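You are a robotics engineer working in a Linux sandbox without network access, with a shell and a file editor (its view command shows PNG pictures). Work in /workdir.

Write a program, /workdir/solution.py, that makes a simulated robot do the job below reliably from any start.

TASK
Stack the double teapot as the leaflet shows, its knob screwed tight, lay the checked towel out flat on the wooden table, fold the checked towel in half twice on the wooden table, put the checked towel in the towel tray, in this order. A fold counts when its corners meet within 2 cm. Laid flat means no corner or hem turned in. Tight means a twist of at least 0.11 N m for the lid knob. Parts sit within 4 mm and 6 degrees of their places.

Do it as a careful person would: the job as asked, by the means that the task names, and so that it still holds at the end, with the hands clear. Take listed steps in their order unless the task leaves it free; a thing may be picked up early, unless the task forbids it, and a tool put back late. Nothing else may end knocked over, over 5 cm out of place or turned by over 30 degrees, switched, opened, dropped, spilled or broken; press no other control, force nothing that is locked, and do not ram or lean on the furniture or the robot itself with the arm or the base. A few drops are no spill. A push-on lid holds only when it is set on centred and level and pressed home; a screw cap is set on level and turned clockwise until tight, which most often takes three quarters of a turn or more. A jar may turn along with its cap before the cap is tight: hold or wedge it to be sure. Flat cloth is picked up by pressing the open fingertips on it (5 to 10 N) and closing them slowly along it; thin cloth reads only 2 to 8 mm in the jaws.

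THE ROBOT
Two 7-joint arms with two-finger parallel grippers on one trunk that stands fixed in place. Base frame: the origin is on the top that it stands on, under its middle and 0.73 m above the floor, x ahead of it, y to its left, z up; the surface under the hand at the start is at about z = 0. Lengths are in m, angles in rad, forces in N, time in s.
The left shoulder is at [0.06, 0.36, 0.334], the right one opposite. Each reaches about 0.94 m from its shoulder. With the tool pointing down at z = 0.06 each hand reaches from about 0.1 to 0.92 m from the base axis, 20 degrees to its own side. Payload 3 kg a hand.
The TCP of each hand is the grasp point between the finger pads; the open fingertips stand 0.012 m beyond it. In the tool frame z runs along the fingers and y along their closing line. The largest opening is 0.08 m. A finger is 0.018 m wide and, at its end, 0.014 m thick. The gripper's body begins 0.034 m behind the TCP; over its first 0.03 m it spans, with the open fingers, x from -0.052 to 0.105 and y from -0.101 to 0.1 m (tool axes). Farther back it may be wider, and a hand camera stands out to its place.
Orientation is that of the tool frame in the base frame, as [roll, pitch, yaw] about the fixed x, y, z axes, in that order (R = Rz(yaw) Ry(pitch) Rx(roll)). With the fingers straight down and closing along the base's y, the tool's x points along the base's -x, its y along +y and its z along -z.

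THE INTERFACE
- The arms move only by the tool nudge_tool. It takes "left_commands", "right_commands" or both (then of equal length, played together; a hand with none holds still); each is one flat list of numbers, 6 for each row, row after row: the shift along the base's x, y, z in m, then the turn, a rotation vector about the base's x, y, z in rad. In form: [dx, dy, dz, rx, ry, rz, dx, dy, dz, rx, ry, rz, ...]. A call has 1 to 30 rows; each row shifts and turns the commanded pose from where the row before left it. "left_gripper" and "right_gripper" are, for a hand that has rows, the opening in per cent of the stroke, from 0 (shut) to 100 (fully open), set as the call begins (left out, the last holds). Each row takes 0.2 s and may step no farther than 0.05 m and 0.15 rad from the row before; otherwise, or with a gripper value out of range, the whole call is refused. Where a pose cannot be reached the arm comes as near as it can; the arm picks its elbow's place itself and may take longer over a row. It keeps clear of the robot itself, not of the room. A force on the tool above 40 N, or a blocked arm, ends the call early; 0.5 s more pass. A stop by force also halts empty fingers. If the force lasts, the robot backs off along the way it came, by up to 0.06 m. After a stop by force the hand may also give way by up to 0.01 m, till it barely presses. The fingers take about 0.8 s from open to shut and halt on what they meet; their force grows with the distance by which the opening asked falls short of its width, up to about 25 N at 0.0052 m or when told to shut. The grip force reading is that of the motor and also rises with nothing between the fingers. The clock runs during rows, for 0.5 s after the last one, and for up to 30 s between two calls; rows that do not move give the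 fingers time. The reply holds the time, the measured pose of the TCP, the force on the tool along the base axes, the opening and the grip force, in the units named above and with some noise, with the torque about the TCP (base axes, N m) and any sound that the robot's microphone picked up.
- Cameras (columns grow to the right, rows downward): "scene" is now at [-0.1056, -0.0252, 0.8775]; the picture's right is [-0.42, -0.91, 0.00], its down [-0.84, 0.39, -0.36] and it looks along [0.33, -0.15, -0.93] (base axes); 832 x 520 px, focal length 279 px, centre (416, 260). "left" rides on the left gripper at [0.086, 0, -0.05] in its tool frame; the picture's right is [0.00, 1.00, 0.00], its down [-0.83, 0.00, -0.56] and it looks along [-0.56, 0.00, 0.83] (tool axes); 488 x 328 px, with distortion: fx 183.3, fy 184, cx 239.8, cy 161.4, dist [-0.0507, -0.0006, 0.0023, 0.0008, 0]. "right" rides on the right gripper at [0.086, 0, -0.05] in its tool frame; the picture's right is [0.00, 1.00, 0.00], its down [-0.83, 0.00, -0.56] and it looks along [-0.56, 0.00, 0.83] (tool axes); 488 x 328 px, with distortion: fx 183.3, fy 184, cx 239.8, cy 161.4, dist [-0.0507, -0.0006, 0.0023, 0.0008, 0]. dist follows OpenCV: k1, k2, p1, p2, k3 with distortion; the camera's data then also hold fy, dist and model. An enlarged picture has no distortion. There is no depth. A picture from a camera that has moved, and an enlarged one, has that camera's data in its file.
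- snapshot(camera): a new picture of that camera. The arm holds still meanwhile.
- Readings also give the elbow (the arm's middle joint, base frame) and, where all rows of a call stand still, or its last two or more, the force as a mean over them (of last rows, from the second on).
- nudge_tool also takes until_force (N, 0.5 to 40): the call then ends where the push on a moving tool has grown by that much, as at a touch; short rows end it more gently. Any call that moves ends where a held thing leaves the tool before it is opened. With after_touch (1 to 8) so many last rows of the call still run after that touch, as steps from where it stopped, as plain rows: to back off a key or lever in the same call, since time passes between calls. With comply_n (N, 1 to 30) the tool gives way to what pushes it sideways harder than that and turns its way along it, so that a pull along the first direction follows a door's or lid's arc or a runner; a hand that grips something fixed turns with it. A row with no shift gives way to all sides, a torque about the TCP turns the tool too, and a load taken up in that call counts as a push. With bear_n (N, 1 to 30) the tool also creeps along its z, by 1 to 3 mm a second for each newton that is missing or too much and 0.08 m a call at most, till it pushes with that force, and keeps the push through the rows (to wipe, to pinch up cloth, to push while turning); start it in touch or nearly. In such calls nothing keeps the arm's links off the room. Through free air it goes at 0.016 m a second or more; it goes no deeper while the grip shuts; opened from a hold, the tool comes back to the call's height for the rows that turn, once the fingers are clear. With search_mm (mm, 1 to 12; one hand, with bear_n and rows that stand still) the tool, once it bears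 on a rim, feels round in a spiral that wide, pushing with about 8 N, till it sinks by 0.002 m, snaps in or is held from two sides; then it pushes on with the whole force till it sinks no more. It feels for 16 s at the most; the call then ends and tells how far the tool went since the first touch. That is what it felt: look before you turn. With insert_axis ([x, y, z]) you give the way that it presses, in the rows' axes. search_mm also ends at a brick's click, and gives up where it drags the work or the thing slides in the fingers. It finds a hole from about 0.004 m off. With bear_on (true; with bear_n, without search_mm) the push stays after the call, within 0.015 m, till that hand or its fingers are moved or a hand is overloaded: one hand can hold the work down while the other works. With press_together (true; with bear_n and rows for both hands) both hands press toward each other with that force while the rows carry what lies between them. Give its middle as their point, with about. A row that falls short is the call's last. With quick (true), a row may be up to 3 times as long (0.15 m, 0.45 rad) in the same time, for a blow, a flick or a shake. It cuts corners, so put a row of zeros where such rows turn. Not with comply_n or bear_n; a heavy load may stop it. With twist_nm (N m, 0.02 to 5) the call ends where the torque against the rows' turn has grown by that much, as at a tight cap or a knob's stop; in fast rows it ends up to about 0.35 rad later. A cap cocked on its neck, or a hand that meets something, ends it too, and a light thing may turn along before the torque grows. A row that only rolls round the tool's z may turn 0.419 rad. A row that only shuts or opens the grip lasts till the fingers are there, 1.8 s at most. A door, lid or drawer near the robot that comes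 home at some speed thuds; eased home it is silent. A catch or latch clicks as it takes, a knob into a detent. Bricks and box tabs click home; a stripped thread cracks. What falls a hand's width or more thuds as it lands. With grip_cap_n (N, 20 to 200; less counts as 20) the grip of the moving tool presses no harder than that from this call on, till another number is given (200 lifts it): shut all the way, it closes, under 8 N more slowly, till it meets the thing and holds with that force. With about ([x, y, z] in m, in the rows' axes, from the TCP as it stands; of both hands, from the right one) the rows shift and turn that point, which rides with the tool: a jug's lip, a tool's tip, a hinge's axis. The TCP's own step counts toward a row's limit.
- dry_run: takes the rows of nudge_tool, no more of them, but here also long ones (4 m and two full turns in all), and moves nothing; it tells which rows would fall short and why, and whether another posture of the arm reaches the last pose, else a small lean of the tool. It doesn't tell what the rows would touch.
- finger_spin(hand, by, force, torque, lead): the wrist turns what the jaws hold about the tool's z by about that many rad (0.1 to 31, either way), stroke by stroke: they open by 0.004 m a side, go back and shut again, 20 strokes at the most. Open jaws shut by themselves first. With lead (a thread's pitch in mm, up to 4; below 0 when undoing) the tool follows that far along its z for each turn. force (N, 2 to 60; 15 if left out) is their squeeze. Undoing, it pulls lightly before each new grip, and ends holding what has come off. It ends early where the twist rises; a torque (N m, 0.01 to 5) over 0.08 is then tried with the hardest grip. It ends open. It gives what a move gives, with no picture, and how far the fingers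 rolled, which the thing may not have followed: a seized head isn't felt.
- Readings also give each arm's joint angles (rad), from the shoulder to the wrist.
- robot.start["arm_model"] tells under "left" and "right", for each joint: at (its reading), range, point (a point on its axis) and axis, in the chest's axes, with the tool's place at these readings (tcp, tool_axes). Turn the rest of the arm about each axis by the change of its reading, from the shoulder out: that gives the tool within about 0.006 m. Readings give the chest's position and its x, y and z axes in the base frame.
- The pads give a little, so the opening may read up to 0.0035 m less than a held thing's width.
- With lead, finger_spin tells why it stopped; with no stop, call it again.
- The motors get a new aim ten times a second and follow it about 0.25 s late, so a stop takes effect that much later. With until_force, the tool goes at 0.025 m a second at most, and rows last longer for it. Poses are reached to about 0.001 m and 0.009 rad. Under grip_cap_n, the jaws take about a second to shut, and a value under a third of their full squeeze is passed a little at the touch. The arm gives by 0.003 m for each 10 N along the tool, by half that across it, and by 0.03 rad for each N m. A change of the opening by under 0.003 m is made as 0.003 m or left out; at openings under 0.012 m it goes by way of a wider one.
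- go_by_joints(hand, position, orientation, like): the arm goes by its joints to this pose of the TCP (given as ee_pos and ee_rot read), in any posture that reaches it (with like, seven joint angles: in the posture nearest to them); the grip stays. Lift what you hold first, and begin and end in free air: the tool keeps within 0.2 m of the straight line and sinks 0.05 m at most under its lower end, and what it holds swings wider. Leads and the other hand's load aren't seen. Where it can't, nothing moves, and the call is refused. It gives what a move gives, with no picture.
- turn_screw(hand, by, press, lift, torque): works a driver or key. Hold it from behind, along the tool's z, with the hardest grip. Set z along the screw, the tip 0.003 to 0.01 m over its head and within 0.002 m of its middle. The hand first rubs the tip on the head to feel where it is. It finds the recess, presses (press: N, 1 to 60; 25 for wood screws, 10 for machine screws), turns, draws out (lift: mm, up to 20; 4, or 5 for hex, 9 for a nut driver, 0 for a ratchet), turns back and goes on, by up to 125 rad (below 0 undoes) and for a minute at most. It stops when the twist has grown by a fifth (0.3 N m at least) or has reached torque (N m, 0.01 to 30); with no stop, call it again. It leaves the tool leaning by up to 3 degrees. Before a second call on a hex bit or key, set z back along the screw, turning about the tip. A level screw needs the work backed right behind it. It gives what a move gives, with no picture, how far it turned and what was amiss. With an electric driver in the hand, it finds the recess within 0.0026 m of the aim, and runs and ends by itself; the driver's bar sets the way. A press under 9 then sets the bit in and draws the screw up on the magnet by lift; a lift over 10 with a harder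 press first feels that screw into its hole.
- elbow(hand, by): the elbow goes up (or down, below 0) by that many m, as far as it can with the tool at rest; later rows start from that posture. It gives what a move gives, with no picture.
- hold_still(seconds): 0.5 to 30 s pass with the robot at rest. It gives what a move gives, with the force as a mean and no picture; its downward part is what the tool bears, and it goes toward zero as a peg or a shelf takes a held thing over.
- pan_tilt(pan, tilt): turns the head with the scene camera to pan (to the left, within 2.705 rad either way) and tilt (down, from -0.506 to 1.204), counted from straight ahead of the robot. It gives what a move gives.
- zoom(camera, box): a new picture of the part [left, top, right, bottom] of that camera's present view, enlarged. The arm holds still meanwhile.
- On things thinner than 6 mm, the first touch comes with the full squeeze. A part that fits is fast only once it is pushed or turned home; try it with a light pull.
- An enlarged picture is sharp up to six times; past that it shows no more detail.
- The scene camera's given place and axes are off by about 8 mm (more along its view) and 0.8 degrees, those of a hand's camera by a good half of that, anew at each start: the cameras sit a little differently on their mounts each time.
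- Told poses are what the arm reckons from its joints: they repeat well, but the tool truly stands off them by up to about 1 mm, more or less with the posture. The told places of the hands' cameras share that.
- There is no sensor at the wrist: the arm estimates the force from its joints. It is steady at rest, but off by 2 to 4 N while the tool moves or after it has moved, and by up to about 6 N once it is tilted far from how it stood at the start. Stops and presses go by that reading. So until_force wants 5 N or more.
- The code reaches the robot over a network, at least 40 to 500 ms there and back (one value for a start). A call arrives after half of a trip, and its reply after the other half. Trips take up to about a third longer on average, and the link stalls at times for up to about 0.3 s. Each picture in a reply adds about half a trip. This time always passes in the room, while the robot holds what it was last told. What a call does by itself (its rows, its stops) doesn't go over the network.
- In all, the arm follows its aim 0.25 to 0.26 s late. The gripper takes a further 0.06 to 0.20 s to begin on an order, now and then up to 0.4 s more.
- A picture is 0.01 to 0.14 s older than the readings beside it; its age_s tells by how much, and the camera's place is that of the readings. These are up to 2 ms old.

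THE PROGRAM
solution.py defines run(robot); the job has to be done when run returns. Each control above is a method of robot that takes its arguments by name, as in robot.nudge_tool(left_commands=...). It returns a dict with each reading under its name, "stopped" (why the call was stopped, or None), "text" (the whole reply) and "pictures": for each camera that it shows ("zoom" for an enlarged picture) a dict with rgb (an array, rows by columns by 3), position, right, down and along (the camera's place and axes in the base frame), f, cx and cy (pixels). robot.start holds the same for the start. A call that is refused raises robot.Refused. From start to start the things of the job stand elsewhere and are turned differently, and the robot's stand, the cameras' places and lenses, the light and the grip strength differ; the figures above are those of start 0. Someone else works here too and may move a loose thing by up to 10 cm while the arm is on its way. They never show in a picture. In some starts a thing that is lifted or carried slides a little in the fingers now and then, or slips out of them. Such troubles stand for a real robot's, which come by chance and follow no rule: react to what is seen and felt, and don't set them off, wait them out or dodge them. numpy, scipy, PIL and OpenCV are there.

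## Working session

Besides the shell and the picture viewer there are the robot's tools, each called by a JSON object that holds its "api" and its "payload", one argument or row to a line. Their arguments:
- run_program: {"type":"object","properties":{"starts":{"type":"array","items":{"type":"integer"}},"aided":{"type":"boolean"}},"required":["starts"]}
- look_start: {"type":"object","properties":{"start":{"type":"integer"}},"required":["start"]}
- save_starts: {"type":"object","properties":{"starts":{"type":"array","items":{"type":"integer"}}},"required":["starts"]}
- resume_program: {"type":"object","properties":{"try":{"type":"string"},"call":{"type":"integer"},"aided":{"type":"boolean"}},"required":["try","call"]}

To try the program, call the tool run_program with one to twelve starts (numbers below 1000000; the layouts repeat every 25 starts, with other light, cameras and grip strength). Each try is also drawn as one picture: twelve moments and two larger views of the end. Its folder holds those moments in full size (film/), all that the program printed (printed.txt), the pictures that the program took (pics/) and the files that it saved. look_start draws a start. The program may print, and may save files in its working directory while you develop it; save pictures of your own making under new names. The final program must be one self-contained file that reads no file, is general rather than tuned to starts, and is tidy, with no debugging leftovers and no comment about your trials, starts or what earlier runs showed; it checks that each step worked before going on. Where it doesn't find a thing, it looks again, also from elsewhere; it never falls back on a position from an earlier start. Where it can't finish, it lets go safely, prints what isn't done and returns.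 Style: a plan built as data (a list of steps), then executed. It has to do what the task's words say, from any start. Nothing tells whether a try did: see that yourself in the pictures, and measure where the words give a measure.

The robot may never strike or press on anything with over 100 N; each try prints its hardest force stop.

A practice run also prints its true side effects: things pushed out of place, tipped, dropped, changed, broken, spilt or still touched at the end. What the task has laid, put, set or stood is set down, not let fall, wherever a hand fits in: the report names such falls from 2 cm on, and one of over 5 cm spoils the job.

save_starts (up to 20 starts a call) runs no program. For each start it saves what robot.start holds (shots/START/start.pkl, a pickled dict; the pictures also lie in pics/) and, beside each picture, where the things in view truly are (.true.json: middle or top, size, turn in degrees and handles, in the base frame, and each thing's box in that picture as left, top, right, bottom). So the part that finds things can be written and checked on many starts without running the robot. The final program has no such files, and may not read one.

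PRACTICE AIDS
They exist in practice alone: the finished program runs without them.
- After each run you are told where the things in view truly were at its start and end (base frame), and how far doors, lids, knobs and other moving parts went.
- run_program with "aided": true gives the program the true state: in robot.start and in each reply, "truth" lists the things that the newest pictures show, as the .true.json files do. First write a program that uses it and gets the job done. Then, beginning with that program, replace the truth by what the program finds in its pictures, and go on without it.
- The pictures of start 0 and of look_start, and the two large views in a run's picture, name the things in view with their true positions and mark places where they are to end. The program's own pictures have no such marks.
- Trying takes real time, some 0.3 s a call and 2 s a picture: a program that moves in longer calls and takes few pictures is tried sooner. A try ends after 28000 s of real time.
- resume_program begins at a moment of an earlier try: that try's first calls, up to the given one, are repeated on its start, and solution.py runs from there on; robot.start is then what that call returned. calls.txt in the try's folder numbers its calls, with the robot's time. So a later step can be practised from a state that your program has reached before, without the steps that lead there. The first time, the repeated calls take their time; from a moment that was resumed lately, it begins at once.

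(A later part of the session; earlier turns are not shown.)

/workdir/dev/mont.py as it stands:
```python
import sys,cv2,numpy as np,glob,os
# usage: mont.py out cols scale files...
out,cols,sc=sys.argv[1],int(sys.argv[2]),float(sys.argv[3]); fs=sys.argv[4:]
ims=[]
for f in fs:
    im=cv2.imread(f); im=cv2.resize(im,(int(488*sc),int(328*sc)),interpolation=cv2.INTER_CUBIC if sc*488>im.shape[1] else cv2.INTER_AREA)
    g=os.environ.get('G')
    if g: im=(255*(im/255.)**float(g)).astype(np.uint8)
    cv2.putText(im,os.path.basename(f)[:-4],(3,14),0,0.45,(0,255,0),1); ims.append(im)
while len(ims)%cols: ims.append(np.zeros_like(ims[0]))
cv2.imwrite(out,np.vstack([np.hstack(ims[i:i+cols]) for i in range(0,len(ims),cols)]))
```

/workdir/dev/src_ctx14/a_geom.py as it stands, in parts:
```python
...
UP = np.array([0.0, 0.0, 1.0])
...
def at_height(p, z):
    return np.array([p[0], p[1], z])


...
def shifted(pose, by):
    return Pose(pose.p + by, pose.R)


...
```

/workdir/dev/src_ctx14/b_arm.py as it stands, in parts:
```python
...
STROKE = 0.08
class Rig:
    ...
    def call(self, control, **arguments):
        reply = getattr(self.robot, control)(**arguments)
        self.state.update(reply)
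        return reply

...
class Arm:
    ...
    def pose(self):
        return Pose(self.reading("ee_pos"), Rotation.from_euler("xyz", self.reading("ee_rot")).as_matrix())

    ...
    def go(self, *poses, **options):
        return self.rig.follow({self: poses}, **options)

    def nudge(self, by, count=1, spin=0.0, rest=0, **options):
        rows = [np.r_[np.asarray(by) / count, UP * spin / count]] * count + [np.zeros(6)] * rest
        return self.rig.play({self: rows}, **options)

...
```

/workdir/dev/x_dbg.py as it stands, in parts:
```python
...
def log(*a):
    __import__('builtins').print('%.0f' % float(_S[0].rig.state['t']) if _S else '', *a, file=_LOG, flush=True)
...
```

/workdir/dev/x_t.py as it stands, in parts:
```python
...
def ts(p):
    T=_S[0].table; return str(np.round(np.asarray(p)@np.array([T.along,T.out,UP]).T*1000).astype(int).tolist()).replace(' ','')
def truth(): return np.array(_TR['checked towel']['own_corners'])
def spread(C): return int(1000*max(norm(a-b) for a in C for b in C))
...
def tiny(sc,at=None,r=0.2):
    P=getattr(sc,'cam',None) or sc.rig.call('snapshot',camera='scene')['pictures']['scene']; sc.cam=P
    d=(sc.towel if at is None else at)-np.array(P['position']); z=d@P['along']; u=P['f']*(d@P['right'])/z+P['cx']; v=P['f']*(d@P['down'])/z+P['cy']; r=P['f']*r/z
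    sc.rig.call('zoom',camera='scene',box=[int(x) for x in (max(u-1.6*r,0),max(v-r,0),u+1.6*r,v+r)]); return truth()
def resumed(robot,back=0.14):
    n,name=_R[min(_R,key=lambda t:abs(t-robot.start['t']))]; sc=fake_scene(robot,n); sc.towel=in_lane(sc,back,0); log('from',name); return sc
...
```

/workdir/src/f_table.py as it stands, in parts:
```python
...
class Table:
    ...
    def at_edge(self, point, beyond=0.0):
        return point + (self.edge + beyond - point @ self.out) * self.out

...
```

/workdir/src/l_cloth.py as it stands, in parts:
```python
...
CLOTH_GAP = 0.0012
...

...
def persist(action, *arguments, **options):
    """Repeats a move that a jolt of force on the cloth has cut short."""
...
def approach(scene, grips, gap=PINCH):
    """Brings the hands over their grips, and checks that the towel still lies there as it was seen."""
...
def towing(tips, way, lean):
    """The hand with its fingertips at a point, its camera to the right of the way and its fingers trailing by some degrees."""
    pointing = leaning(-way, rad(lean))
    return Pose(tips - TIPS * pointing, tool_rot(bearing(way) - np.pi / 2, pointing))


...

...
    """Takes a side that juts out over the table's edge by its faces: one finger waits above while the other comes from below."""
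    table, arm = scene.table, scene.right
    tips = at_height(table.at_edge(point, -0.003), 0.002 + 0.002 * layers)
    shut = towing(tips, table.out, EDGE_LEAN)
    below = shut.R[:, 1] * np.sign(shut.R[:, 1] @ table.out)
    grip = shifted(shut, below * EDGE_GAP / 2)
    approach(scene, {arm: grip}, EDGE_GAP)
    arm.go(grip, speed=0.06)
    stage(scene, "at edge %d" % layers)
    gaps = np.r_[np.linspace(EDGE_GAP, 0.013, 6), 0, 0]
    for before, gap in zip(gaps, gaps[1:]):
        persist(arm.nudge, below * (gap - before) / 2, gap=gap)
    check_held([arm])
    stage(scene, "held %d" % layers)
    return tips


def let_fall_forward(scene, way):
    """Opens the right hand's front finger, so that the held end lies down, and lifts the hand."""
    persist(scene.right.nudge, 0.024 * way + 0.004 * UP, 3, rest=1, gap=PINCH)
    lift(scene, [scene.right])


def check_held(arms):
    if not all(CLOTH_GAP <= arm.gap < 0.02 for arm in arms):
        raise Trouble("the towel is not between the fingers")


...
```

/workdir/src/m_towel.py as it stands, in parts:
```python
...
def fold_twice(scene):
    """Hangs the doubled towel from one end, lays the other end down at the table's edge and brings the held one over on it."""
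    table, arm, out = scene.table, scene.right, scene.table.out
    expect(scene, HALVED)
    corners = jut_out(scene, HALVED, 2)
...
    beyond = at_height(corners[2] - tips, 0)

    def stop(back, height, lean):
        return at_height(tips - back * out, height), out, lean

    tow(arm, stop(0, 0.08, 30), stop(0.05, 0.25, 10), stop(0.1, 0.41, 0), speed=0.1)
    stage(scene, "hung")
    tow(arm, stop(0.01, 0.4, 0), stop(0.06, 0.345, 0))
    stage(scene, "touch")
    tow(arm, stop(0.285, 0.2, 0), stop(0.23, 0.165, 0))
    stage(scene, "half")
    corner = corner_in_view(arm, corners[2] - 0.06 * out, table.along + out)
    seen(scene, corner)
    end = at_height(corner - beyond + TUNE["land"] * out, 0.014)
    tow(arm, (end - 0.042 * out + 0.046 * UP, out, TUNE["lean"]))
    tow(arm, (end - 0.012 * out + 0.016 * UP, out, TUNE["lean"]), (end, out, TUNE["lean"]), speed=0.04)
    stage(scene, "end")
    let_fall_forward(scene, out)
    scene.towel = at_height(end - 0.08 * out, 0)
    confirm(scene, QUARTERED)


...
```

View /workdir/pics/m0.png

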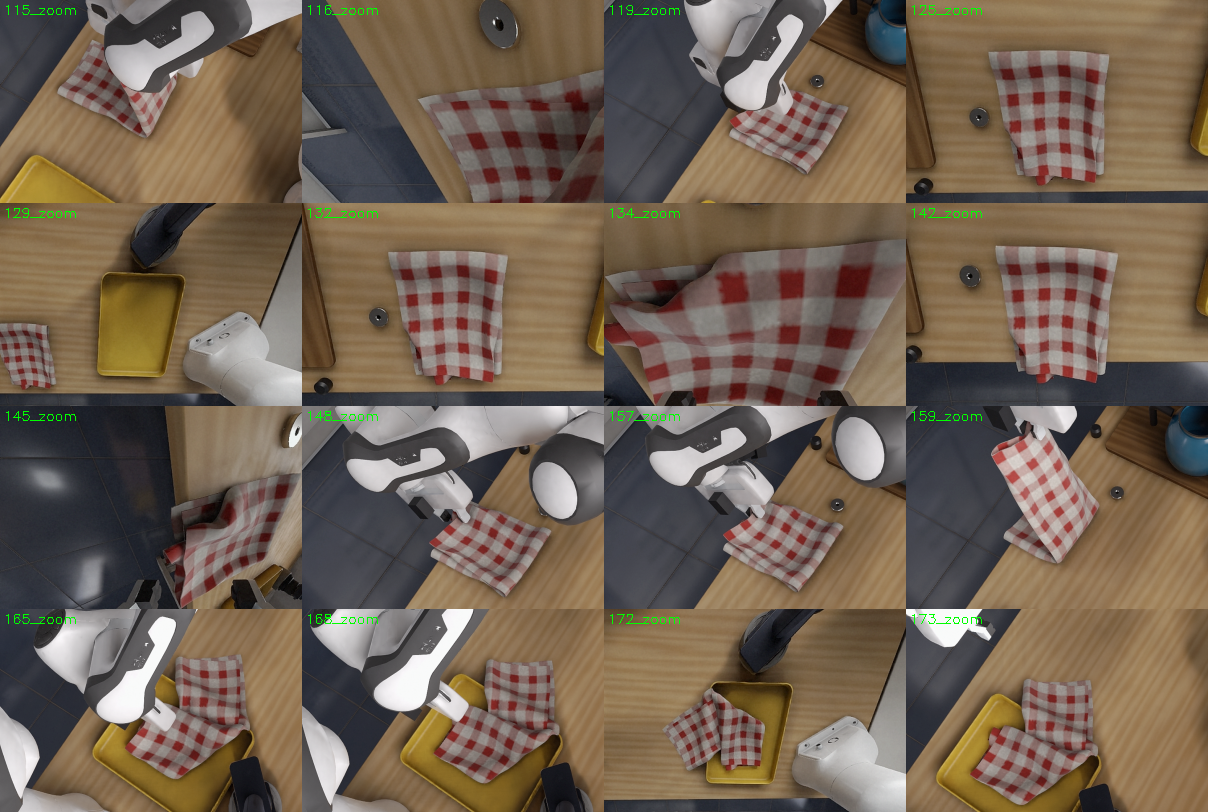

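```bash
cd /workdir && ls runs/140_start5/pics/*.png | sed 's/.*\///' | tr '\n' ' ' | cut -c1-700; echo; f=$(ls runs/140_start5/pics/*_zoom.png | tail -22 | head -6); echo $f; G=0.8 python dev/mont.py pics/m0.png 3 0.85 $f
```

```text
077_zoom.png 080_zoom.png 083_zoom.png 091_zoom.png 094_zoom.png 097_scene.png 098_zoom.png 107_zoom.png 110_zoom.png 112_zoom.png 115_zoom.png 116_zoom.png 119_zoom.png 125_zoom.png 129_zoom.png 132_zoom.png 134_zoom.png 142_zoom.png 145_zoom.png 148_zoom.png 157_zoom.png 159_zoom.png 165_zoom.png 168_zoom.png 172_zoom.png 173_zoom.png 

runs/140_start5/pics/091_zoom.png runs/140_start5/pics/094_zoom.png runs/140_start5/pics/098_zoom.png runs/140_start5/pics/107_zoom.png runs/140_start5/pics/110_zoom.png runs/140_start5/pics/112_zoom.png
```

View /workdir/pics/m0.png

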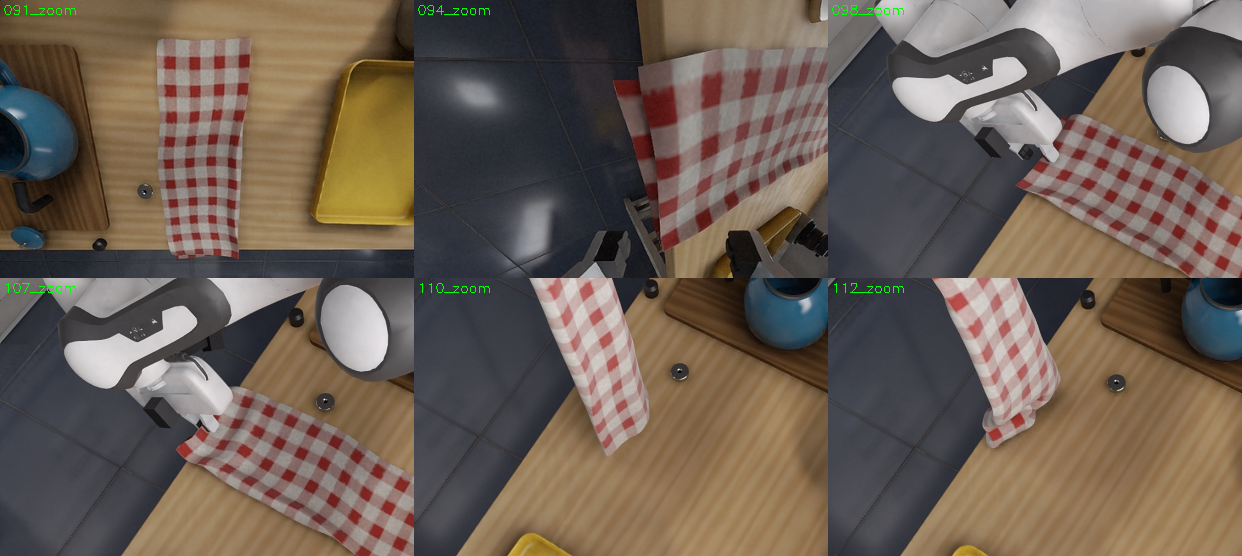

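```bash
cd /workdir; python - <<'E'
p='/workdir/src/l_cloth.py'; s=open(p).read()
a=s.index('def take_overhang('); b=s.index('def let_fall_forward')
s=s[:a]+'''def take_overhang(scene, point, layers):
    """Takes a side that juts out over the table's edge by its faces: one finger goes under it and tips it up against the other."""
    table, arm, top = scene.table, scene.right, 0.003 + 0.0015 * layers

    def hand(beyond, height, gap):
        shut = towing(at_height(table.at_edge(point, beyond), height), table.out, EDGE_LEAN)
        return shifted(shut, -shut.R[:, 1] * np.sign(shut.R[:, 1] @ table.out) * gap / 2)

    approach(scene, {arm: hand(0.048, top - 0.03, STROKE)}, STROKE)
    arm.go(hand(0.048, top - 0.04, STROKE), hand(0.012, top - 0.04, STROKE), speed=0.06)
    stage(scene, "at edge %d" % layers)
    for beyond, height, gap in ((0.012, top - 0.024, 0.062), (0.008, top - 0.01, 0.044), (0, top, 0.028), (-0.002, top, 0.014), (-0.002, top, 0)):
        persist(arm.go, hand(beyond, height, gap), speed=0.06, gap=gap)
        stage(scene, "closing")
    arm.nudge(UP * 0.004, 1, rest=2)
    check_held([arm])
    stage(scene, "held %d" % layers)
    return at_height(table.at_edge(point, -0.002), 0)


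'''+s[b:]
s=s.replace('OVERHANG, EDGE_GAP, EDGE_LEAN = 0.027, 0.056, 33','OVERHANG, EDGE_LEAN = 0.027, 34')
open(p,'w').write(s)
p='/workdir/src/m_towel.py'; s=open(p).read()
s=s.replace('''stop(0.05, 0.25, 10), stop(0.1, 0.41, 0), speed=0.1)''','''stop(0, 0.25, 10), stop(-0.04, 0.39, 0), speed=0.1)''').replace('stop(0.01, 0.4, 0), stop(0.06, 0.345, 0))','stop(-0.04, 0.345, 0), stop(0.06, 0.34, 0))')
open(p,'w').write(s)
E
cat > dev/x_sc.py <<'E'
def stage(sc,label):
    if label in('closing','hung') or label[:4] in('held','at e'): sc.right.rig.call('zoom',camera='right',box=[60,81,428,328]); C=truth()
    else: C=tiny(sc,at=sc.right.pose.p*[1,1,0],r=0.2)
    log(label,spread(C),ts(C-C[2]*[1,1,0]),'c2',ts(C[2]),'tcp',ts(sc.right.pose.p),'g%.1f c%d'%(1000*sc.right.gap,_N[0]))
def seen(sc,corner): log('corner',ts(corner))
E
cat > dev/x_e.py <<'E'
def run(robot):
    sc=resumed(robot,0.21); fold_twice(sc)
E
./mx dev/x_w.py dev/x_sc.py
```

```text
(no output)
```

{"api": "resume_program", "payload": {
  "try": "139_start5",
  "call": 56,
  "aided": true
}}

```text
start 5: the program crashed; ended at 198 s after 45 calls; force stops 0; side effects: none; picture: runs/141_start5/film.png
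truly, at the start (base frame, m): enamel kettle middle [0.559, -0.315, 0.06], turned 45.0 degrees; enamel teapot middle [0.733, -0.476, 0.045], turned 49.0 degrees; tea strainer middle [0.85, -0.352, 0.032], turned -153.0 degrees; teapot lid middle [0.762, -0.23, 0.026], turned 89.0 degrees; knob collar middle [0.516, -0.124, 0.004], turned 52.0 degrees; lid knob middle [0.677, -0.117, 0.01], turned -78.0 degrees; checked towel middle [0.387, -0.03, 0.01], its own corners [[0.573, -0.005, 0.001], [0.36, 0.169, 0.001], [0.385, -0.038, 0.012], [0.399, -0.235, 0.002]], 60% lying open; wooden table top [0.265, -0.251, 0.0], turned 135.0 degrees; towel tray top [0.156, 0.129, 0.004], turned 133.0 degrees; teapot leaflet middle [0.49, -0.661, 0.133], turned 138.0 degrees; drying board middle [0.622, -0.339, 0.005], turned 135.0 degrees
truly, at the end (base frame, m): enamel kettle middle [0.559, -0.315, 0.06], turned 45.0 degrees; enamel teapot middle [0.733, -0.476, 0.045], turned 49.0 degrees; tea strainer middle [0.85, -0.352, 0.032], turned -153.0 degrees; teapot lid middle [0.762, -0.23, 0.026], turned 89.0 degrees; knob collar middle [0.516, -0.124, 0.004], turned 52.0 degrees; lid knob middle [0.677, -0.117, 0.01], turned -78.0 degrees; checked towel middle [0.446, -0.03, 0.006], its own corners [[0.555, 0.007, 0.001], [0.544, -0.013, 0.003], [0.558, -0.018, 0.003], [0.548, -0.011, 0.003]], 28% lying open; wooden table top [0.265, -0.251, 0.0], turned 135.0 degrees; towel tray top [0.156, 0.129, 0.004], turned 133.0 degrees; towel tray middle [0.156, 0.129, 0.015], turned 133.0 degrees
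Traceback (most recent call last):
  File "solution.py", line 2158, in run
    sc=resumed(robot,0.21); fold_twice(sc)
                            ~~~~~~~~~~^^^^
  File "solution.py", line 1856, in fold_twice
    confirm(scene, QUARTERED)
    ~~~~~~~^^^^^^^^^^^^^^^^^^
  File "solution.py", line 1707, in confirm
    raise Trouble("the towel is not " + form.name)
<run_path>.Trouble: the towel is not neatly folded twice
```

```bash
cd /workdir && cut -c1-200 runs/141*/log.txt; f=$(ls runs/141_start5/pics/*_zoom.png | tail -13 | grep -v xx); G=0.8 python dev/mont.py pics/m0.png 5 0.55 $f
```

```text
123 from 139:5:56
125   see 0.0600 [145 410 139 397] mis 22 c3 F1 [-5,12,0] [1,13,0] e412
138   slide [-13,48,0]
143   see 0.0596 [144 401 140 405] mis 21 c12 F1 [-6,13,-2] [1,13,0] e413
152 at edge 2 408 [[-6,408,-5],[1,13,1],[0,0,1],[-1,395,-3]] c2 [407,34,1] tcp [325,398,-2] g79.9 c17
154 closing 408 [[-6,408,-4],[1,13,1],[0,0,1],[-1,396,-2]] c2 [407,34,1] tcp [325,405,9] g62.0 c19
156 closing 408 [[-6,408,4],[1,13,1],[0,0,1],[-1,396,1]] c2 [407,34,1] tcp [325,409,19] g44.0 c21
158 closing 406 [[-7,406,12],[1,13,1],[0,0,1],[-3,396,5]] c2 [407,34,1] tcp [326,408,24] g28.0 c23
160 closing 405 [[-8,405,10],[1,13,1],[0,0,1],[-4,396,3]] c2 [407,34,1] tcp [326,411,20] g14.0 c25
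162 closing 405 [[-11,405,13],[1,13,1],[0,0,1],[-6,397,5]] c2 [407,38,1] tcp [325,417,18] g2.9 c27
164 held 2 404 [[-11,404,16],[1,12,1],[0,0,1],[-7,396,7]] c2 [407,40,1] tcp [325,417,20] g2.9 c29
170 hung 403 [[-28,92,404],[-8,4,20],[0,0,12],[-27,91,392]] c2 [395,413,12] tcp [325,451,402] g2.8 c31
174 touch 383 [[-31,-23,354],[-11,3,-19],[0,0,-28],[-29,-25,339]] c2 [402,425,-28] tcp [326,351,352] g2.8 c34
181 half 228 [[-36,-144,180],[-13,-6,4],[0,0,6],[-35,-146,162]] c2 [406,376,6] tcp [325,181,177] g2.8 c36
181 corner [407,376,0]
189 end 30 [[-25,17,8],[-11,-6,3],[0,0,4],[-14,-6,4]] c2 [406,378,4] tcp [337,362,26] g2.9 c40
197   see 0.0311 [172 216 121 201] mis 13 c45 F2 25 [[-20,16,1],[-13,-6,3],[0,0,3],[-12,-2,3]] z27
```

View /workdir/pics/m0.png

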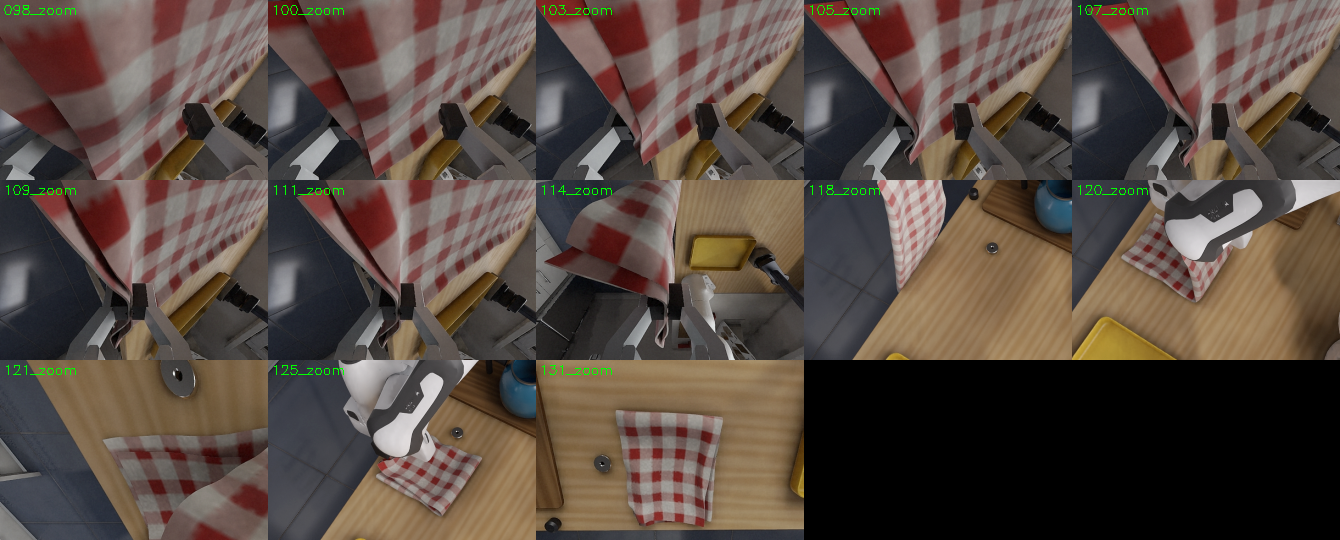

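```bash
cd /workdir; wc -l src/*.py; cat src/m_towel.py src/l_cloth.py src/z_plan.py
```

```text
  112 src/a_geom.py
  148 src/b_arm.py
  155 src/c_view.py
   90 src/d_shapes.py
  177 src/e_fit.py
   70 src/f_table.py
   85 src/g_scene.py
  162 src/h_survey.py
  186 src/i_grasp.py
  155 src/j_teapot.py
  125 src/k_outline.py
  190 src/l_cloth.py
  275 src/m_towel.py
   62 src/z_plan.py
 1992 total
# ---------------------------------------------------------------- the towel

HEM_INSETS, HEM_ASIDE = (0.016, 0.024), 0.015
Form = namedtuple("Form", "name width depth slack bluntness")
SPREAD = Form("lying flat", SHORT, LONG, 0.016, 0.012)
HALVED = Form("neatly folded once", SHORT / 2, LONG + 0.008, 0.02, 0.03)
QUARTERED = Form("neatly folded twice", 0.15, 0.195, 0.025, 0.03)


def lane_ends(scene):
    """How far along the table the free lane between the tray and the teapot begins and ends."""
    along = scene.table.along
    last = scene.things[KETTLE].p @ along - KETTLE.radius
    return last - 0.41 if scene.tray is None else (carry(scene.tray, TRAY_RIM) @ along).max(), last


def lane(scene):
    first, last = lane_ends(scene)
    return min((first + last - 0.011) / 2, last - 0.216)


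def in_lane(scene, back, height):
    """The point of the lane that is so far back from the table's edge."""
    return lane(scene) * scene.table.along + (scene.table.edge - back) * scene.table.out + UP * height


def look_at_towel(scene, reach=0.25):
    scene.outline = see_towel(scene, reach)
    return scene.outline.quadrangle(scene.table.along)


def lies(scene, form):
    """Whether the towel, as last seen, has this form."""
    corners = scene.outline.quadrangle(scene.table.along)
    droop = 0.015 * (corners[2:] @ scene.table.out > scene.table.edge + 0.01).all()
    errors = np.abs(sides_of(corners) - [form.width, form.depth - droop] * 2) - [0, droop] * 2
    return errors.max() < form.slack and scene.outline.misfit(corners) < 0.024 and max(map(scene.outline.blunt, corners)) < form.bluntness


def expect(scene, form):
    """The corners of the towel, which an earlier step should have given this form."""
    if scene.outline is None:
        look_at_towel(scene)
    if not lies(scene, form):
        raise Undone("the towel is not " + form.name)
    return scene.outline.quadrangle(scene.table.along)


def confirm(scene, form):
    look_at_towel(scene, 0.07 + max(form.width, form.depth) * 0.45)
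    if not lies(scene, form):
        raise Trouble("the towel is not " + form.name)


def hem_axes(ends, side):
    """At the hem's left (0) or right (1) corner: the direction out along the hem, and that into the towel."""
    return level(ends[side] - ends[1 - side]), np.cross(level(ends[1] - ends[0]), UP)


def hem_grip(scene, side, ends, points, askew=(0, 15, -15, 30, 45)):
    """A grip across the hem near one of its corners, or None if that side's hand cannot work there."""
    outward, inward = hem_axes(ends, side)
    options = (grip_at(ends[side] + 0.015 * inward - HEM_INSETS[side] * outward, turned(rad(angle) * (1 - 2 * side)) @ outward, rad(lean))
               for angle in askew for lean in (0, 8)[:side + 1])
    return next((grip for grip in options if workable(scene, scene.arms[side], grip, points)), None)


def shift_hem(scene, ends, points):
    """Swings the hem by its left corner and draws it along, till both hands can take it; gives the corners' new places."""
    outward, inward = hem_axes(ends, 0)
    presses = [grip_at(ends[0] + 0.045 * inward - 0.03 * outward, camera) for camera in (outward, -outward)]
    for angle, pull in sorted(itertools.product(rad(np.arange(-20, 81, 5)), np.arange(0, 0.16, 0.02)), key=lambda move: 0.3 * abs(move[0]) + move[1]):
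        def moved(pose, length):
            return Pose(ends[1] + (pose.p + length * outward - ends[1]) @ turned(angle).T, turned(angle) @ pose.R)

        places = [moved(Pose(ends, np.eye(3)), pull - spare).p for spare in (0, 0.02)]
        if places[0][0] @ scene.table.out < scene.table.edge - 0.015 and all(
                hem_grip(scene, side, place, points, (0, 15)) for place in places for side in (0, 1)):
            for press in presses:
                path = [press, moved(press, 0), moved(press, pull)]
                if all(workable(scene, scene.right, pose, points) for pose in path):
                    slide(scene, path)
                    return places[0]
    raise Trouble("the towel's hem is out of reach")


def take_hem(scene):
    """Takes a short side of the towel by its corners."""
    table, outline, points = scene.table, scene.outline, scene.obstacles()
    hems = [outline.quadrangle(table.along)[[3, 2]]] if outline.area > 0.9 * LONG * SHORT else []
    hems = [ends for ends in hems + outline.hems() if level(ends[1] - ends[0]) @ (table.along - table.out) > 0.4]
    if not hems:
        raise Trouble("no short side of the towel lies open")
    ends = hems[0]
    for _ in range(4):
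        grips = [hem_grip(scene, side, ends, points) for side in (0, 1)]
        if None not in grips:
            approach(scene, dict(zip(scene.arms, grips)))
            return pinch(scene, dict(zip(scene.arms, grips)))
        ends = shift_hem(scene, ends, points)
        look_at_towel(scene)
        ends = np.array([scene.outline.corner_near(end) for end in ends])
    raise Trouble("the towel's hem is out of reach")


def lay_flat(scene):
    """Hangs the towel from a short side, lays it out toward the table's edge and pats down what the fingers have creased."""
    table, arms = scene.table, scene.arms
    if scene.towel is None:
        scene.towel = in_lane(scene, 0.2, 0)
    look_at_towel(scene)
    if lies(scene, SPREAD):
        return
    take_hem(scene)
    hold = Hold(scene, arms, slack=0.002)
    halfway = unit(hold.way + table.out)
    aside = (HEM_INSETS[0] - HEM_INSETS[1]) / 2 * table.along
    hold.move((in_lane(scene, 0.13, 0.2) + aside, halfway), (in_lane(scene, 0.06, 0.41) + aside, table.out, 10), speed=0.15)
    end = in_lane(scene, 0.063, 0.019) + aside
    last = [(at_height(end - 0.005 * table.out, 0.05), table.out, -15), (end, table.out, -15)]
    hold.drape(*(touch_down(end, table.out, LONG - 0.015, drag, lean) + last for drag in (0.015, 0, -0.015) for lean in (35, 45, 55, 65)), speed=0.12)
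    stage(scene, "laid")
    let_lie(scene, arms, PINCH, table.out)
    stage(scene, "let")
    smooth(scene, hold, [(at_height(end + ahead * table.out, TIPS + height), table.out) for ahead, height in ((0, 0.035), (0.005, 0.003), (0.025, 0.003))], 0)
    scene.towel = in_lane(scene, 0.22, 0)
    confirm(scene, SPREAD)


TUNE = dict(land=0.006, lean=6)


def fold_once(scene):
    """Lifts the flat towel at two points of its long middle line and lays it down doubled, its crease toward the tray."""
    table, arms, corners = scene.table, scene.arms, expect(scene, SPREAD)
    near, far = corners[:2].mean(0), corners[2:].mean(0)
    axis = level(far - near)
    grips = {scene.right: grip_at(near + 0.022 * axis, -axis, rad(20)), scene.left: grip_at(far - 0.014 * axis, axis)}
    approach(scene, grips)
    press_on(scene.left, grips[scene.left])
    for arm, grip in grips.items():
        pinch(scene, {arm: grip}, 0.0017)
    hold = Hold(scene, arms, np.cross(UP, axis))
    hold.move((at_height(hold.middle + 0.02 * table.out, 0.17), hold.way), speed=0.1)
    stage(scene, "doubled")

    def stops(angle, lean):
        way = turned(rad(angle)) @ -table.along
        end = in_lane(scene, 0.02 + (far - hold.middle) @ axis, 0.018) + (0.05 + 0.001 * angle) * way
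        return touch_down(end, way, SHORT / 2, 0.04, lean) + [(end - back * way + up * UP, way, 20) for back, up in ((0.03, 0.027), (0.02, 0), (0, 0))]

    hold.drape(*(stops(angle, lean) for angle in (0, 10, 20, 30) for lean in (20, 30, 40)))
    persist(scene.rig.play, {arm: [np.r_[UP * 0.002, 0, 0, 0]] * 4 for arm in arms}, gap=0.04)
    lift(scene, arms)
    scene.towel = in_lane(scene, 0.21, 0)
    confirm(scene, HALVED)


def jut_out(scene, form, layers):
    """Slides the folded towel till its far side, which then droops, is just over the table's edge; gives its corners."""
    table, depth = scene.table, form.depth - 0.005
    for _ in range(4):
        corners = scene.outline.quadrangle(table.along)
        outward, depth = level(corners[2] + corners[3] - corners[0] - corners[1]), max(depth, sides_of(corners)[1::2].mean())
        far = corners[:2].mean(0) + depth * outward
        if abs(far @ table.out - table.edge - OVERHANG) < 0.005 and angle_between(outward, table.out) < rad(4):
            return corners
        goal = Pose(table.at_edge(in_lane(scene, 0, 0), OVERHANG + 0.001), swing(outward, table.out))
        press = grip_at(far - 0.11 * outward, np.cross(outward, UP))
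        slide(scene, [press, compose(goal, shifted(press, -far))], STROKE, layers)
        scene.towel = goal.p - depth / 2 * table.out
        confirm(scene, form)
    raise Trouble("the towel does not lie at the table's edge")


def fold_twice(scene):
    """Hangs the doubled towel from one end, lays the other end down at the table's edge and brings the held one over on it."""
    table, arm, out = scene.table, scene.right, scene.table.out
    expect(scene, HALVED)
    corners = jut_out(scene, HALVED, 2)
    tips = take_overhang(scene, corners[2:].mean(0), 2)
    beyond = at_height(corners[2] - tips, 0)

    def stop(back, height, lean):
        return at_height(tips - back * out, height), out, lean

    tow(arm, stop(0, 0.08, 30), stop(0, 0.25, 10), stop(-0.04, 0.39, 0), speed=0.1)
    stage(scene, "hung")
    tow(arm, stop(-0.04, 0.345, 0), stop(0.06, 0.34, 0))
    stage(scene, "touch")
    tow(arm, stop(0.285, 0.2, 0), stop(0.23, 0.165, 0))
    stage(scene, "half")
    corner = corner_in_view(arm, corners[2] - 0.06 * out, table.along + out)
    seen(scene, corner)
    end = at_height(corner - beyond + TUNE["land"] * out, 0.014)
    tow(arm, (end - 0.042 * out + 0.046 * UP, out, TUNE["lean"]))
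    tow(arm, (end - 0.012 * out + 0.016 * UP, out, TUNE["lean"]), (end, out, TUNE["lean"]), speed=0.04)
    stage(scene, "end")
    let_fall_forward(scene, out)
    scene.towel = at_height(end - 0.08 * out, 0)
    confirm(scene, QUARTERED)


def look_at_tray(scene, along=0.12, out=0.03):
    table = scene.table
    expected = in_lane(scene, 0.2, 0) - 0.31 * table.along if scene.tray is None else scene.tray.p
    scene.travel(scene.left, PARKED, gap=STROKE)
    scene.travel(scene.right, overhead(scene, expected + along * table.along + out * table.out, 0.42), gap=STROKE)
    return look_at_patch(scene, expected, 0.26, 0.26)


def find_the_tray(scene):
    """Measures the tray's place from above."""
    for along, out in ((0.12, 0.03), (0.2, 0.06), (0.2, -0.08)):
        tray = find_tray([look_at_tray(scene, along, out)])
        if tray is not None:
            scene.tray = tray
            return
    raise Trouble("the tray is not in view")


def way_into_tray(scene):
    """The stops by which the right hand can lay the hanging packet lengthwise in the tray."""
    axis = scene.tray.R[:, 1] * np.sign(scene.tray.R[:, 1] @ scene.table.out)
    for aside, ahead in itertools.product((0, 0.012, 0.024), (0, -0.015, 0.015)):
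        end = at_height(scene.tray.p + (0.07 + ahead) * axis + (HEM_ASIDE + aside) * np.cross(axis, UP), 0)
        stops = [(end - back * axis + height * UP, axis, lean)
                 for back, height, lean in ((0.175, 0.235, 10), (0.175, 0.195, 20), (0.14, 0.145, 20), (0.03, 0.05, 20), (0, 0.022, 20))]
        if scene.rig.allows({scene.right: [towing(*stop) for stop in stops]}):
            return stops
    raise Trouble("the arm has no room over the tray")


def put_in_tray(scene):
    """Takes the folded towel by all its hems, close to the corners, and lays it in the tray."""
    arm, out = scene.right, scene.table.out
    find_the_tray(scene)
    look_at_towel(scene, 0.16)
    expect(scene, QUARTERED)
    tips = take_overhang(scene, jut_out(scene, QUARTERED, 4)[2:].mean(0) + HEM_ASIDE * scene.table.along, 4)
    tow(arm, (at_height(tips, 0.08), out, 30), (at_height(tips - 0.05 * out, 0.235), out, 10))
    stage(scene, "up")
    stops = way_into_tray(scene)
    tow(arm, stops[0])
    tow(arm, *stops[1:], speed=0.05)
    stage(scene, "in")
    let_fall_forward(scene, stops[-1][1])
    stage(scene, "put")
    scene.towel = scene.tray.p
    scene.outline = Outline(look_at_tray(scene), scene.tray.p, 0.2)
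    stage(scene, "free")
    if (np.abs(carry(inverse(scene.tray), scene.outline.points)[:, :2]) > TRAY_HALF + 0.025).any():
        raise Trouble("the towel is not wholly in the tray")


def chosen(*a):
    pass


def seen(scene, corner):
    pass


def stage(scene, label):
    pass


def peek(arm):
    pass


def note(grips):
    pass


# ---------------------------------------------------------------- handling cloth

TIPS, PINCH = 0.012, 0.05
CLOTH_GAP = 0.0012
OVERHANG, EDGE_LEAN = 0.027, 34


def grip_at(point, camera, lean=0.0):
    """The hand with its fingertips on a point of the table, its camera on the given side and its fingers leaning that way."""
    pointing = leaning(camera, lean)
    return Pose(at_height(point, 0.002) - TIPS * pointing, tool_rot(bearing(camera), pointing))


def workable(scene, arm, grip, points):
    poses = [grip, within_reach(arm, shifted(grip, UP * 0.05))]
    return arm.reaches(grip) and all(scene.room(arm, pose, PINCH, points) > 0.008 for pose in poses)


def persist(action, *arguments, **options):
    """Repeats a move that a jolt of force on the cloth has cut short."""
    for _ in range(2):
        try:
            return action(*arguments, **options)
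        except Trouble:
            continue
    return action(*arguments, **options)


def approach(scene, grips, gap=PINCH):
    """Brings the hands over their grips, and checks that the towel still lies there as it was seen."""
    for arm in sorted(grips, key=lambda arm: arm is scene.left):
        scene.travel(arm, within_reach(arm, shifted(grips[arm], UP * 0.05)), gap=gap)
    if not scene.outline.still_lies(scene.right, grips[scene.right].p):
        raise Trouble("the towel is no longer where it was")
    scene.rig.follow({arm: [shifted(grip, UP * 0.025)] for arm, grip in grips.items()})


def press_on(arm, grip, layers=1):
    """Lowers the fingertips till they bear on the cloth."""
    def lower(force):
        drop = arm.pose.p[2] - grip.p[2] + 0.007
        arm.nudge(-UP * drop, int(drop / 0.003) + 1, until_force=force)

    for force in (5, 6, 7, 8, 10):
        persist(lower, force)
        if arm.pose.p[2] < grip.p[2] + 0.002 + 0.002 * layers:
            return
    raise Trouble("the fingers met something above the towel")


def pinch(scene, grips, depth=0.001):
    """Presses the open fingertips on the cloth, closes them all at once and checks that each hand has some."""
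    for arm in sorted(grips, key=lambda arm: arm is scene.left):
        press_on(arm, grips[arm])
        for share in (1, 1, 0.7, 0.4):
            with contextlib.suppress(Trouble):
                arm.nudge(-UP * depth * share)
                break
    note(grips)
    persist(scene.rig.play, {arm: [np.zeros(6)] for arm in grips}, gap=0)
    scene.rig.play({arm: [np.r_[UP * 0.006, 0, 0, 0]] * 2 for arm in grips})
    check_held(grips)


def towing(tips, way, lean):
    """The hand with its fingertips at a point, its camera to the right of the way and its fingers trailing by some degrees."""
    pointing = leaning(-way, rad(lean))
    return Pose(tips - TIPS * pointing, tool_rot(bearing(way) - np.pi / 2, pointing))


def tow(arm, *stops, speed=0.08):
    arm.go(*(towing(*stop) for stop in stops), speed=speed)
    check_held([arm])


def take_overhang(scene, point, layers):
    """Takes a side that juts out over the table's edge by its faces: one finger goes under it and tips it up against the other."""
    table, arm, top = scene.table, scene.right, 0.003 + 0.0015 * layers

    def hand(beyond, height, gap):
        shut = towing(at_height(table.at_edge(point, beyond), height), table.out, EDGE_LEAN)
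        return shifted(shut, -shut.R[:, 1] * np.sign(shut.R[:, 1] @ table.out) * gap / 2)

    approach(scene, {arm: hand(0.048, top - 0.03, STROKE)}, STROKE)
    arm.go(hand(0.048, top - 0.04, STROKE), hand(0.012, top - 0.04, STROKE), speed=0.06)
    stage(scene, "at edge %d" % layers)
    for beyond, height, gap in ((0.012, top - 0.024, 0.062), (0.008, top - 0.01, 0.044), (0, top, 0.028), (-0.002, top, 0.014), (-0.002, top, 0)):
        persist(arm.go, hand(beyond, height, gap), speed=0.06, gap=gap)
        stage(scene, "closing")
    arm.nudge(UP * 0.004, 1, rest=2)
    check_held([arm])
    stage(scene, "held %d" % layers)
    return at_height(table.at_edge(point, -0.002), 0)


def let_fall_forward(scene, way):
    """Opens the right hand's front finger, so that the held end lies down, and lifts the hand."""
    persist(scene.right.nudge, 0.024 * way + 0.004 * UP, 3, rest=1, gap=PINCH)
    lift(scene, [scene.right])


def check_held(arms):
    if not all(CLOTH_GAP <= arm.gap < 0.02 for arm in arms):
        raise Trouble("the towel is not between the fingers")


def lift(scene, arms, **options):
    scene.rig.follow({arm: [within_reach(arm, shifted(arm.pose, UP * 0.05))] for arm in arms}, speed=0.1, **options)


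def let_lie(scene, arms, gap, way=0 * UP):
    """Opens the fingers and lifts them off the cloth; with a way, only the finger on that side moves."""
    shifts = {arm: arm.pose.R[:, 1] * np.sign(arm.pose.R[:, 1] @ way) * gap / 2 for arm in arms}
    persist(scene.rig.play, {arm: [np.r_[shift / 3, 0, 0, 0]] * 3 + [np.zeros(6)] for arm, shift in shifts.items()}, gap=gap)
    lift(scene, arms)


def put_down(scene):
    """Lays down whatever the fingers still have of the towel, so that it trails behind them."""
    table, arms = scene.table, [arm for arm in scene.arms if arm.load is None and CLOTH_GAP <= arm.gap < 0.014]
    if arms:
        run = max(min(min(table.edge - 0.05 - arm.pose.p @ table.out, arm.pose.p[2] - 0.04) for arm in arms), 0)
        goals = {arm: Pose(at_height(arm.pose.p + run * table.out, min(arm.pose.p[2], 0.04)), swing(arm.pose.R[:, 1], level(arm.pose.R[:, 1])) @ arm.pose.R)
                 for arm in arms}
        scene.rig.follow({arm: [within_reach(arm, goal)] for arm, goal in goals.items()}, speed=0.1)
        let_lie(scene, arms, PINCH)


def slide(scene, path, gap=PINCH, layers=2):
    """Slides the cloth along a path under the right hand's fingertips."""
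    arm = scene.right
    approach(scene, {arm: path[0]}, gap)
    press_on(arm, path[0], layers)
    height = arm.pose.p[2] - 0.0005
    for goal in path[1:]:
        persist(arm.go, Pose(at_height(goal.p, height), goal.R), speed=0.05)
    lift(scene, [arm])


def smooth(scene, hold, stops, gap):
    """Strokes over the cloth with shut fingers, from the first stop on; at the last one they spread to the gap."""
    scene.rig.follow(hold.paths(stops[:1]), gap=0)
    persist(scene.rig.follow, hold.paths(stops[1:]), speed=0.05)
    if gap:
        persist(scene.rig.play, {arm: [np.zeros(6)] for arm in hold.hands}, gap=gap)
    lift(scene, hold.hands, gap=max(gap, PINCH))


class Hold:
    """The hands that hold the towel, moved as one; way is the level direction in which they will lay it down."""

    def __init__(self, scene, arms, way=None, slack=0.0):
        self.rig, self.middle = scene.rig, np.mean([arm.pose.p for arm in arms], axis=0)
        self.way = np.cross(UP, level(arms[1].pose.p - arms[0].pose.p)) if way is None else way
        frame = inverse(self.frame(self.middle, self.way, 0))
        self.hands = {arm: compose(frame, shifted(arm.pose, slack / 2 * unit(self.middle - arm.pose.p))) for arm in arms}

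    @staticmethod
    def frame(middle, way, lean):
        return Pose(middle, turned(bearing(way)) @ turn([0, rad(lean), 0]))

    def poses(self, middle, way, lean=0):
        """The hands' poses; with a lean, in degrees, their fingers trail behind."""
        return {arm: compose(self.frame(middle, way, lean), own) for arm, own in self.hands.items()}

    def reaches(self, *stop):
        return all(arm.reaches(pose) for arm, pose in self.poses(*stop).items())

    def paths(self, stops):
        return {arm: [self.poses(*stop)[arm] for stop in stops] for arm in self.hands}

    def move(self, *stops, speed=0.12):
        self.rig.follow(self.paths(stops), speed=speed)
        check_held(self.hands)

    def drape(self, *choices, speed=0.08):
        """Lays the hanging cloth out along the first list of stops that the arms can follow, and gives that list."""
        for stops in choices:
            if self.reaches(*stops[0]) and self.rig.allows(self.paths(stops)):
                self.move(stops[0])
                self.move(*stops[1:3], speed=speed)
                self.move(*stops[3:], speed=0.04)
                return stops
        raise Trouble("the arms have no room to lay the towel out")


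def touch_down(end, way, length, drag, lean):
    """Two stops from which hanging cloth touches down and is dragged so that its lower end trails."""
    top = at_height(end - (length + drag) * way, length + 0.02)
    return [(top, way, lean), (top + (drag + 0.03) * way - 0.05 * UP, way, lean)]
# ---------------------------------------------------------------- the plan

Step = namedtuple("Step", "name action arguments tries")
PLAN = [
    Step("find the things", survey, (), 3),
    Step("move parts that would be hard to reach", clear_the_way, (), 4),
    Step("set the teapot on the kettle", stack, (TEAPOT,), 5),
    Step("put the strainer in the teapot", stack, (STRAINER,), 5),
    Step("put the lid on the strainer", stack, (LID,), 5),
    Step("put the collar on the stud", stack, (COLLAR,), 5),
    Step("put the knob on the stud", stack, (KNOB,), 5),
    Step("screw the knob tight", screw_knob, (), 2),
    Step("find the tray", find_the_tray, (), 2),
    Step("lay the towel out flat", lay_flat, (), 6),
    Step("fold the towel once", fold_once, (), 6),
    Step("fold the towel again", fold_twice, (), 6),
    Step("put the towel in the tray", put_in_tray, (), 4),
]


def back_off(scene):
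    """Draws the hands up from whatever went wrong; empty fingers open first."""
    for arm in (scene.right, scene.left):
        if arm.pose.p[2] < 0.3:
            if not holds(arm):
                arm.set_gap(min(arm.gap + 0.015, STROKE))
            arm.go(within_reach(arm, shifted(arm.pose, -0.04 * arm.pose.R[:, 2])), speed=0.1)


def trouble_with(scene, name, action, *arguments):
    """Runs an action; gives what went wrong, or None."""
    try:
        action(scene, *arguments)
    except (Trouble, scene.rig.robot.Refused) as trouble:
        print("%s: %s" % (name, trouble))
        return trouble
    return None


def carry_out(scene, plan):
    """Works through the steps, repeating those that fail or come undone; gives the steps that are left."""
    index, failures = 0, [0] * len(plan)
    while index < len(plan) and failures[index] < plan[index].tries:
        step = plan[index]
        trouble = trouble_with(scene, step.name, step.action, *step.arguments)
        if trouble is None:
            index += 1
        elif isinstance(trouble, Undone):
            index -= 1
        else:
            failures[index] += 1
            scene.outline = None
            for remedy in (put_down, back_off):
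                trouble_with(scene, "backing off", remedy)
    return plan[index:]


def run(robot):
    scene = Scene(robot)
    left = carry_out(scene, PLAN)
    trouble_with(scene, "letting go", let_go)
    print("Not done: " + "; ".join(step.name for step in left) if left else "The job is done.")
```

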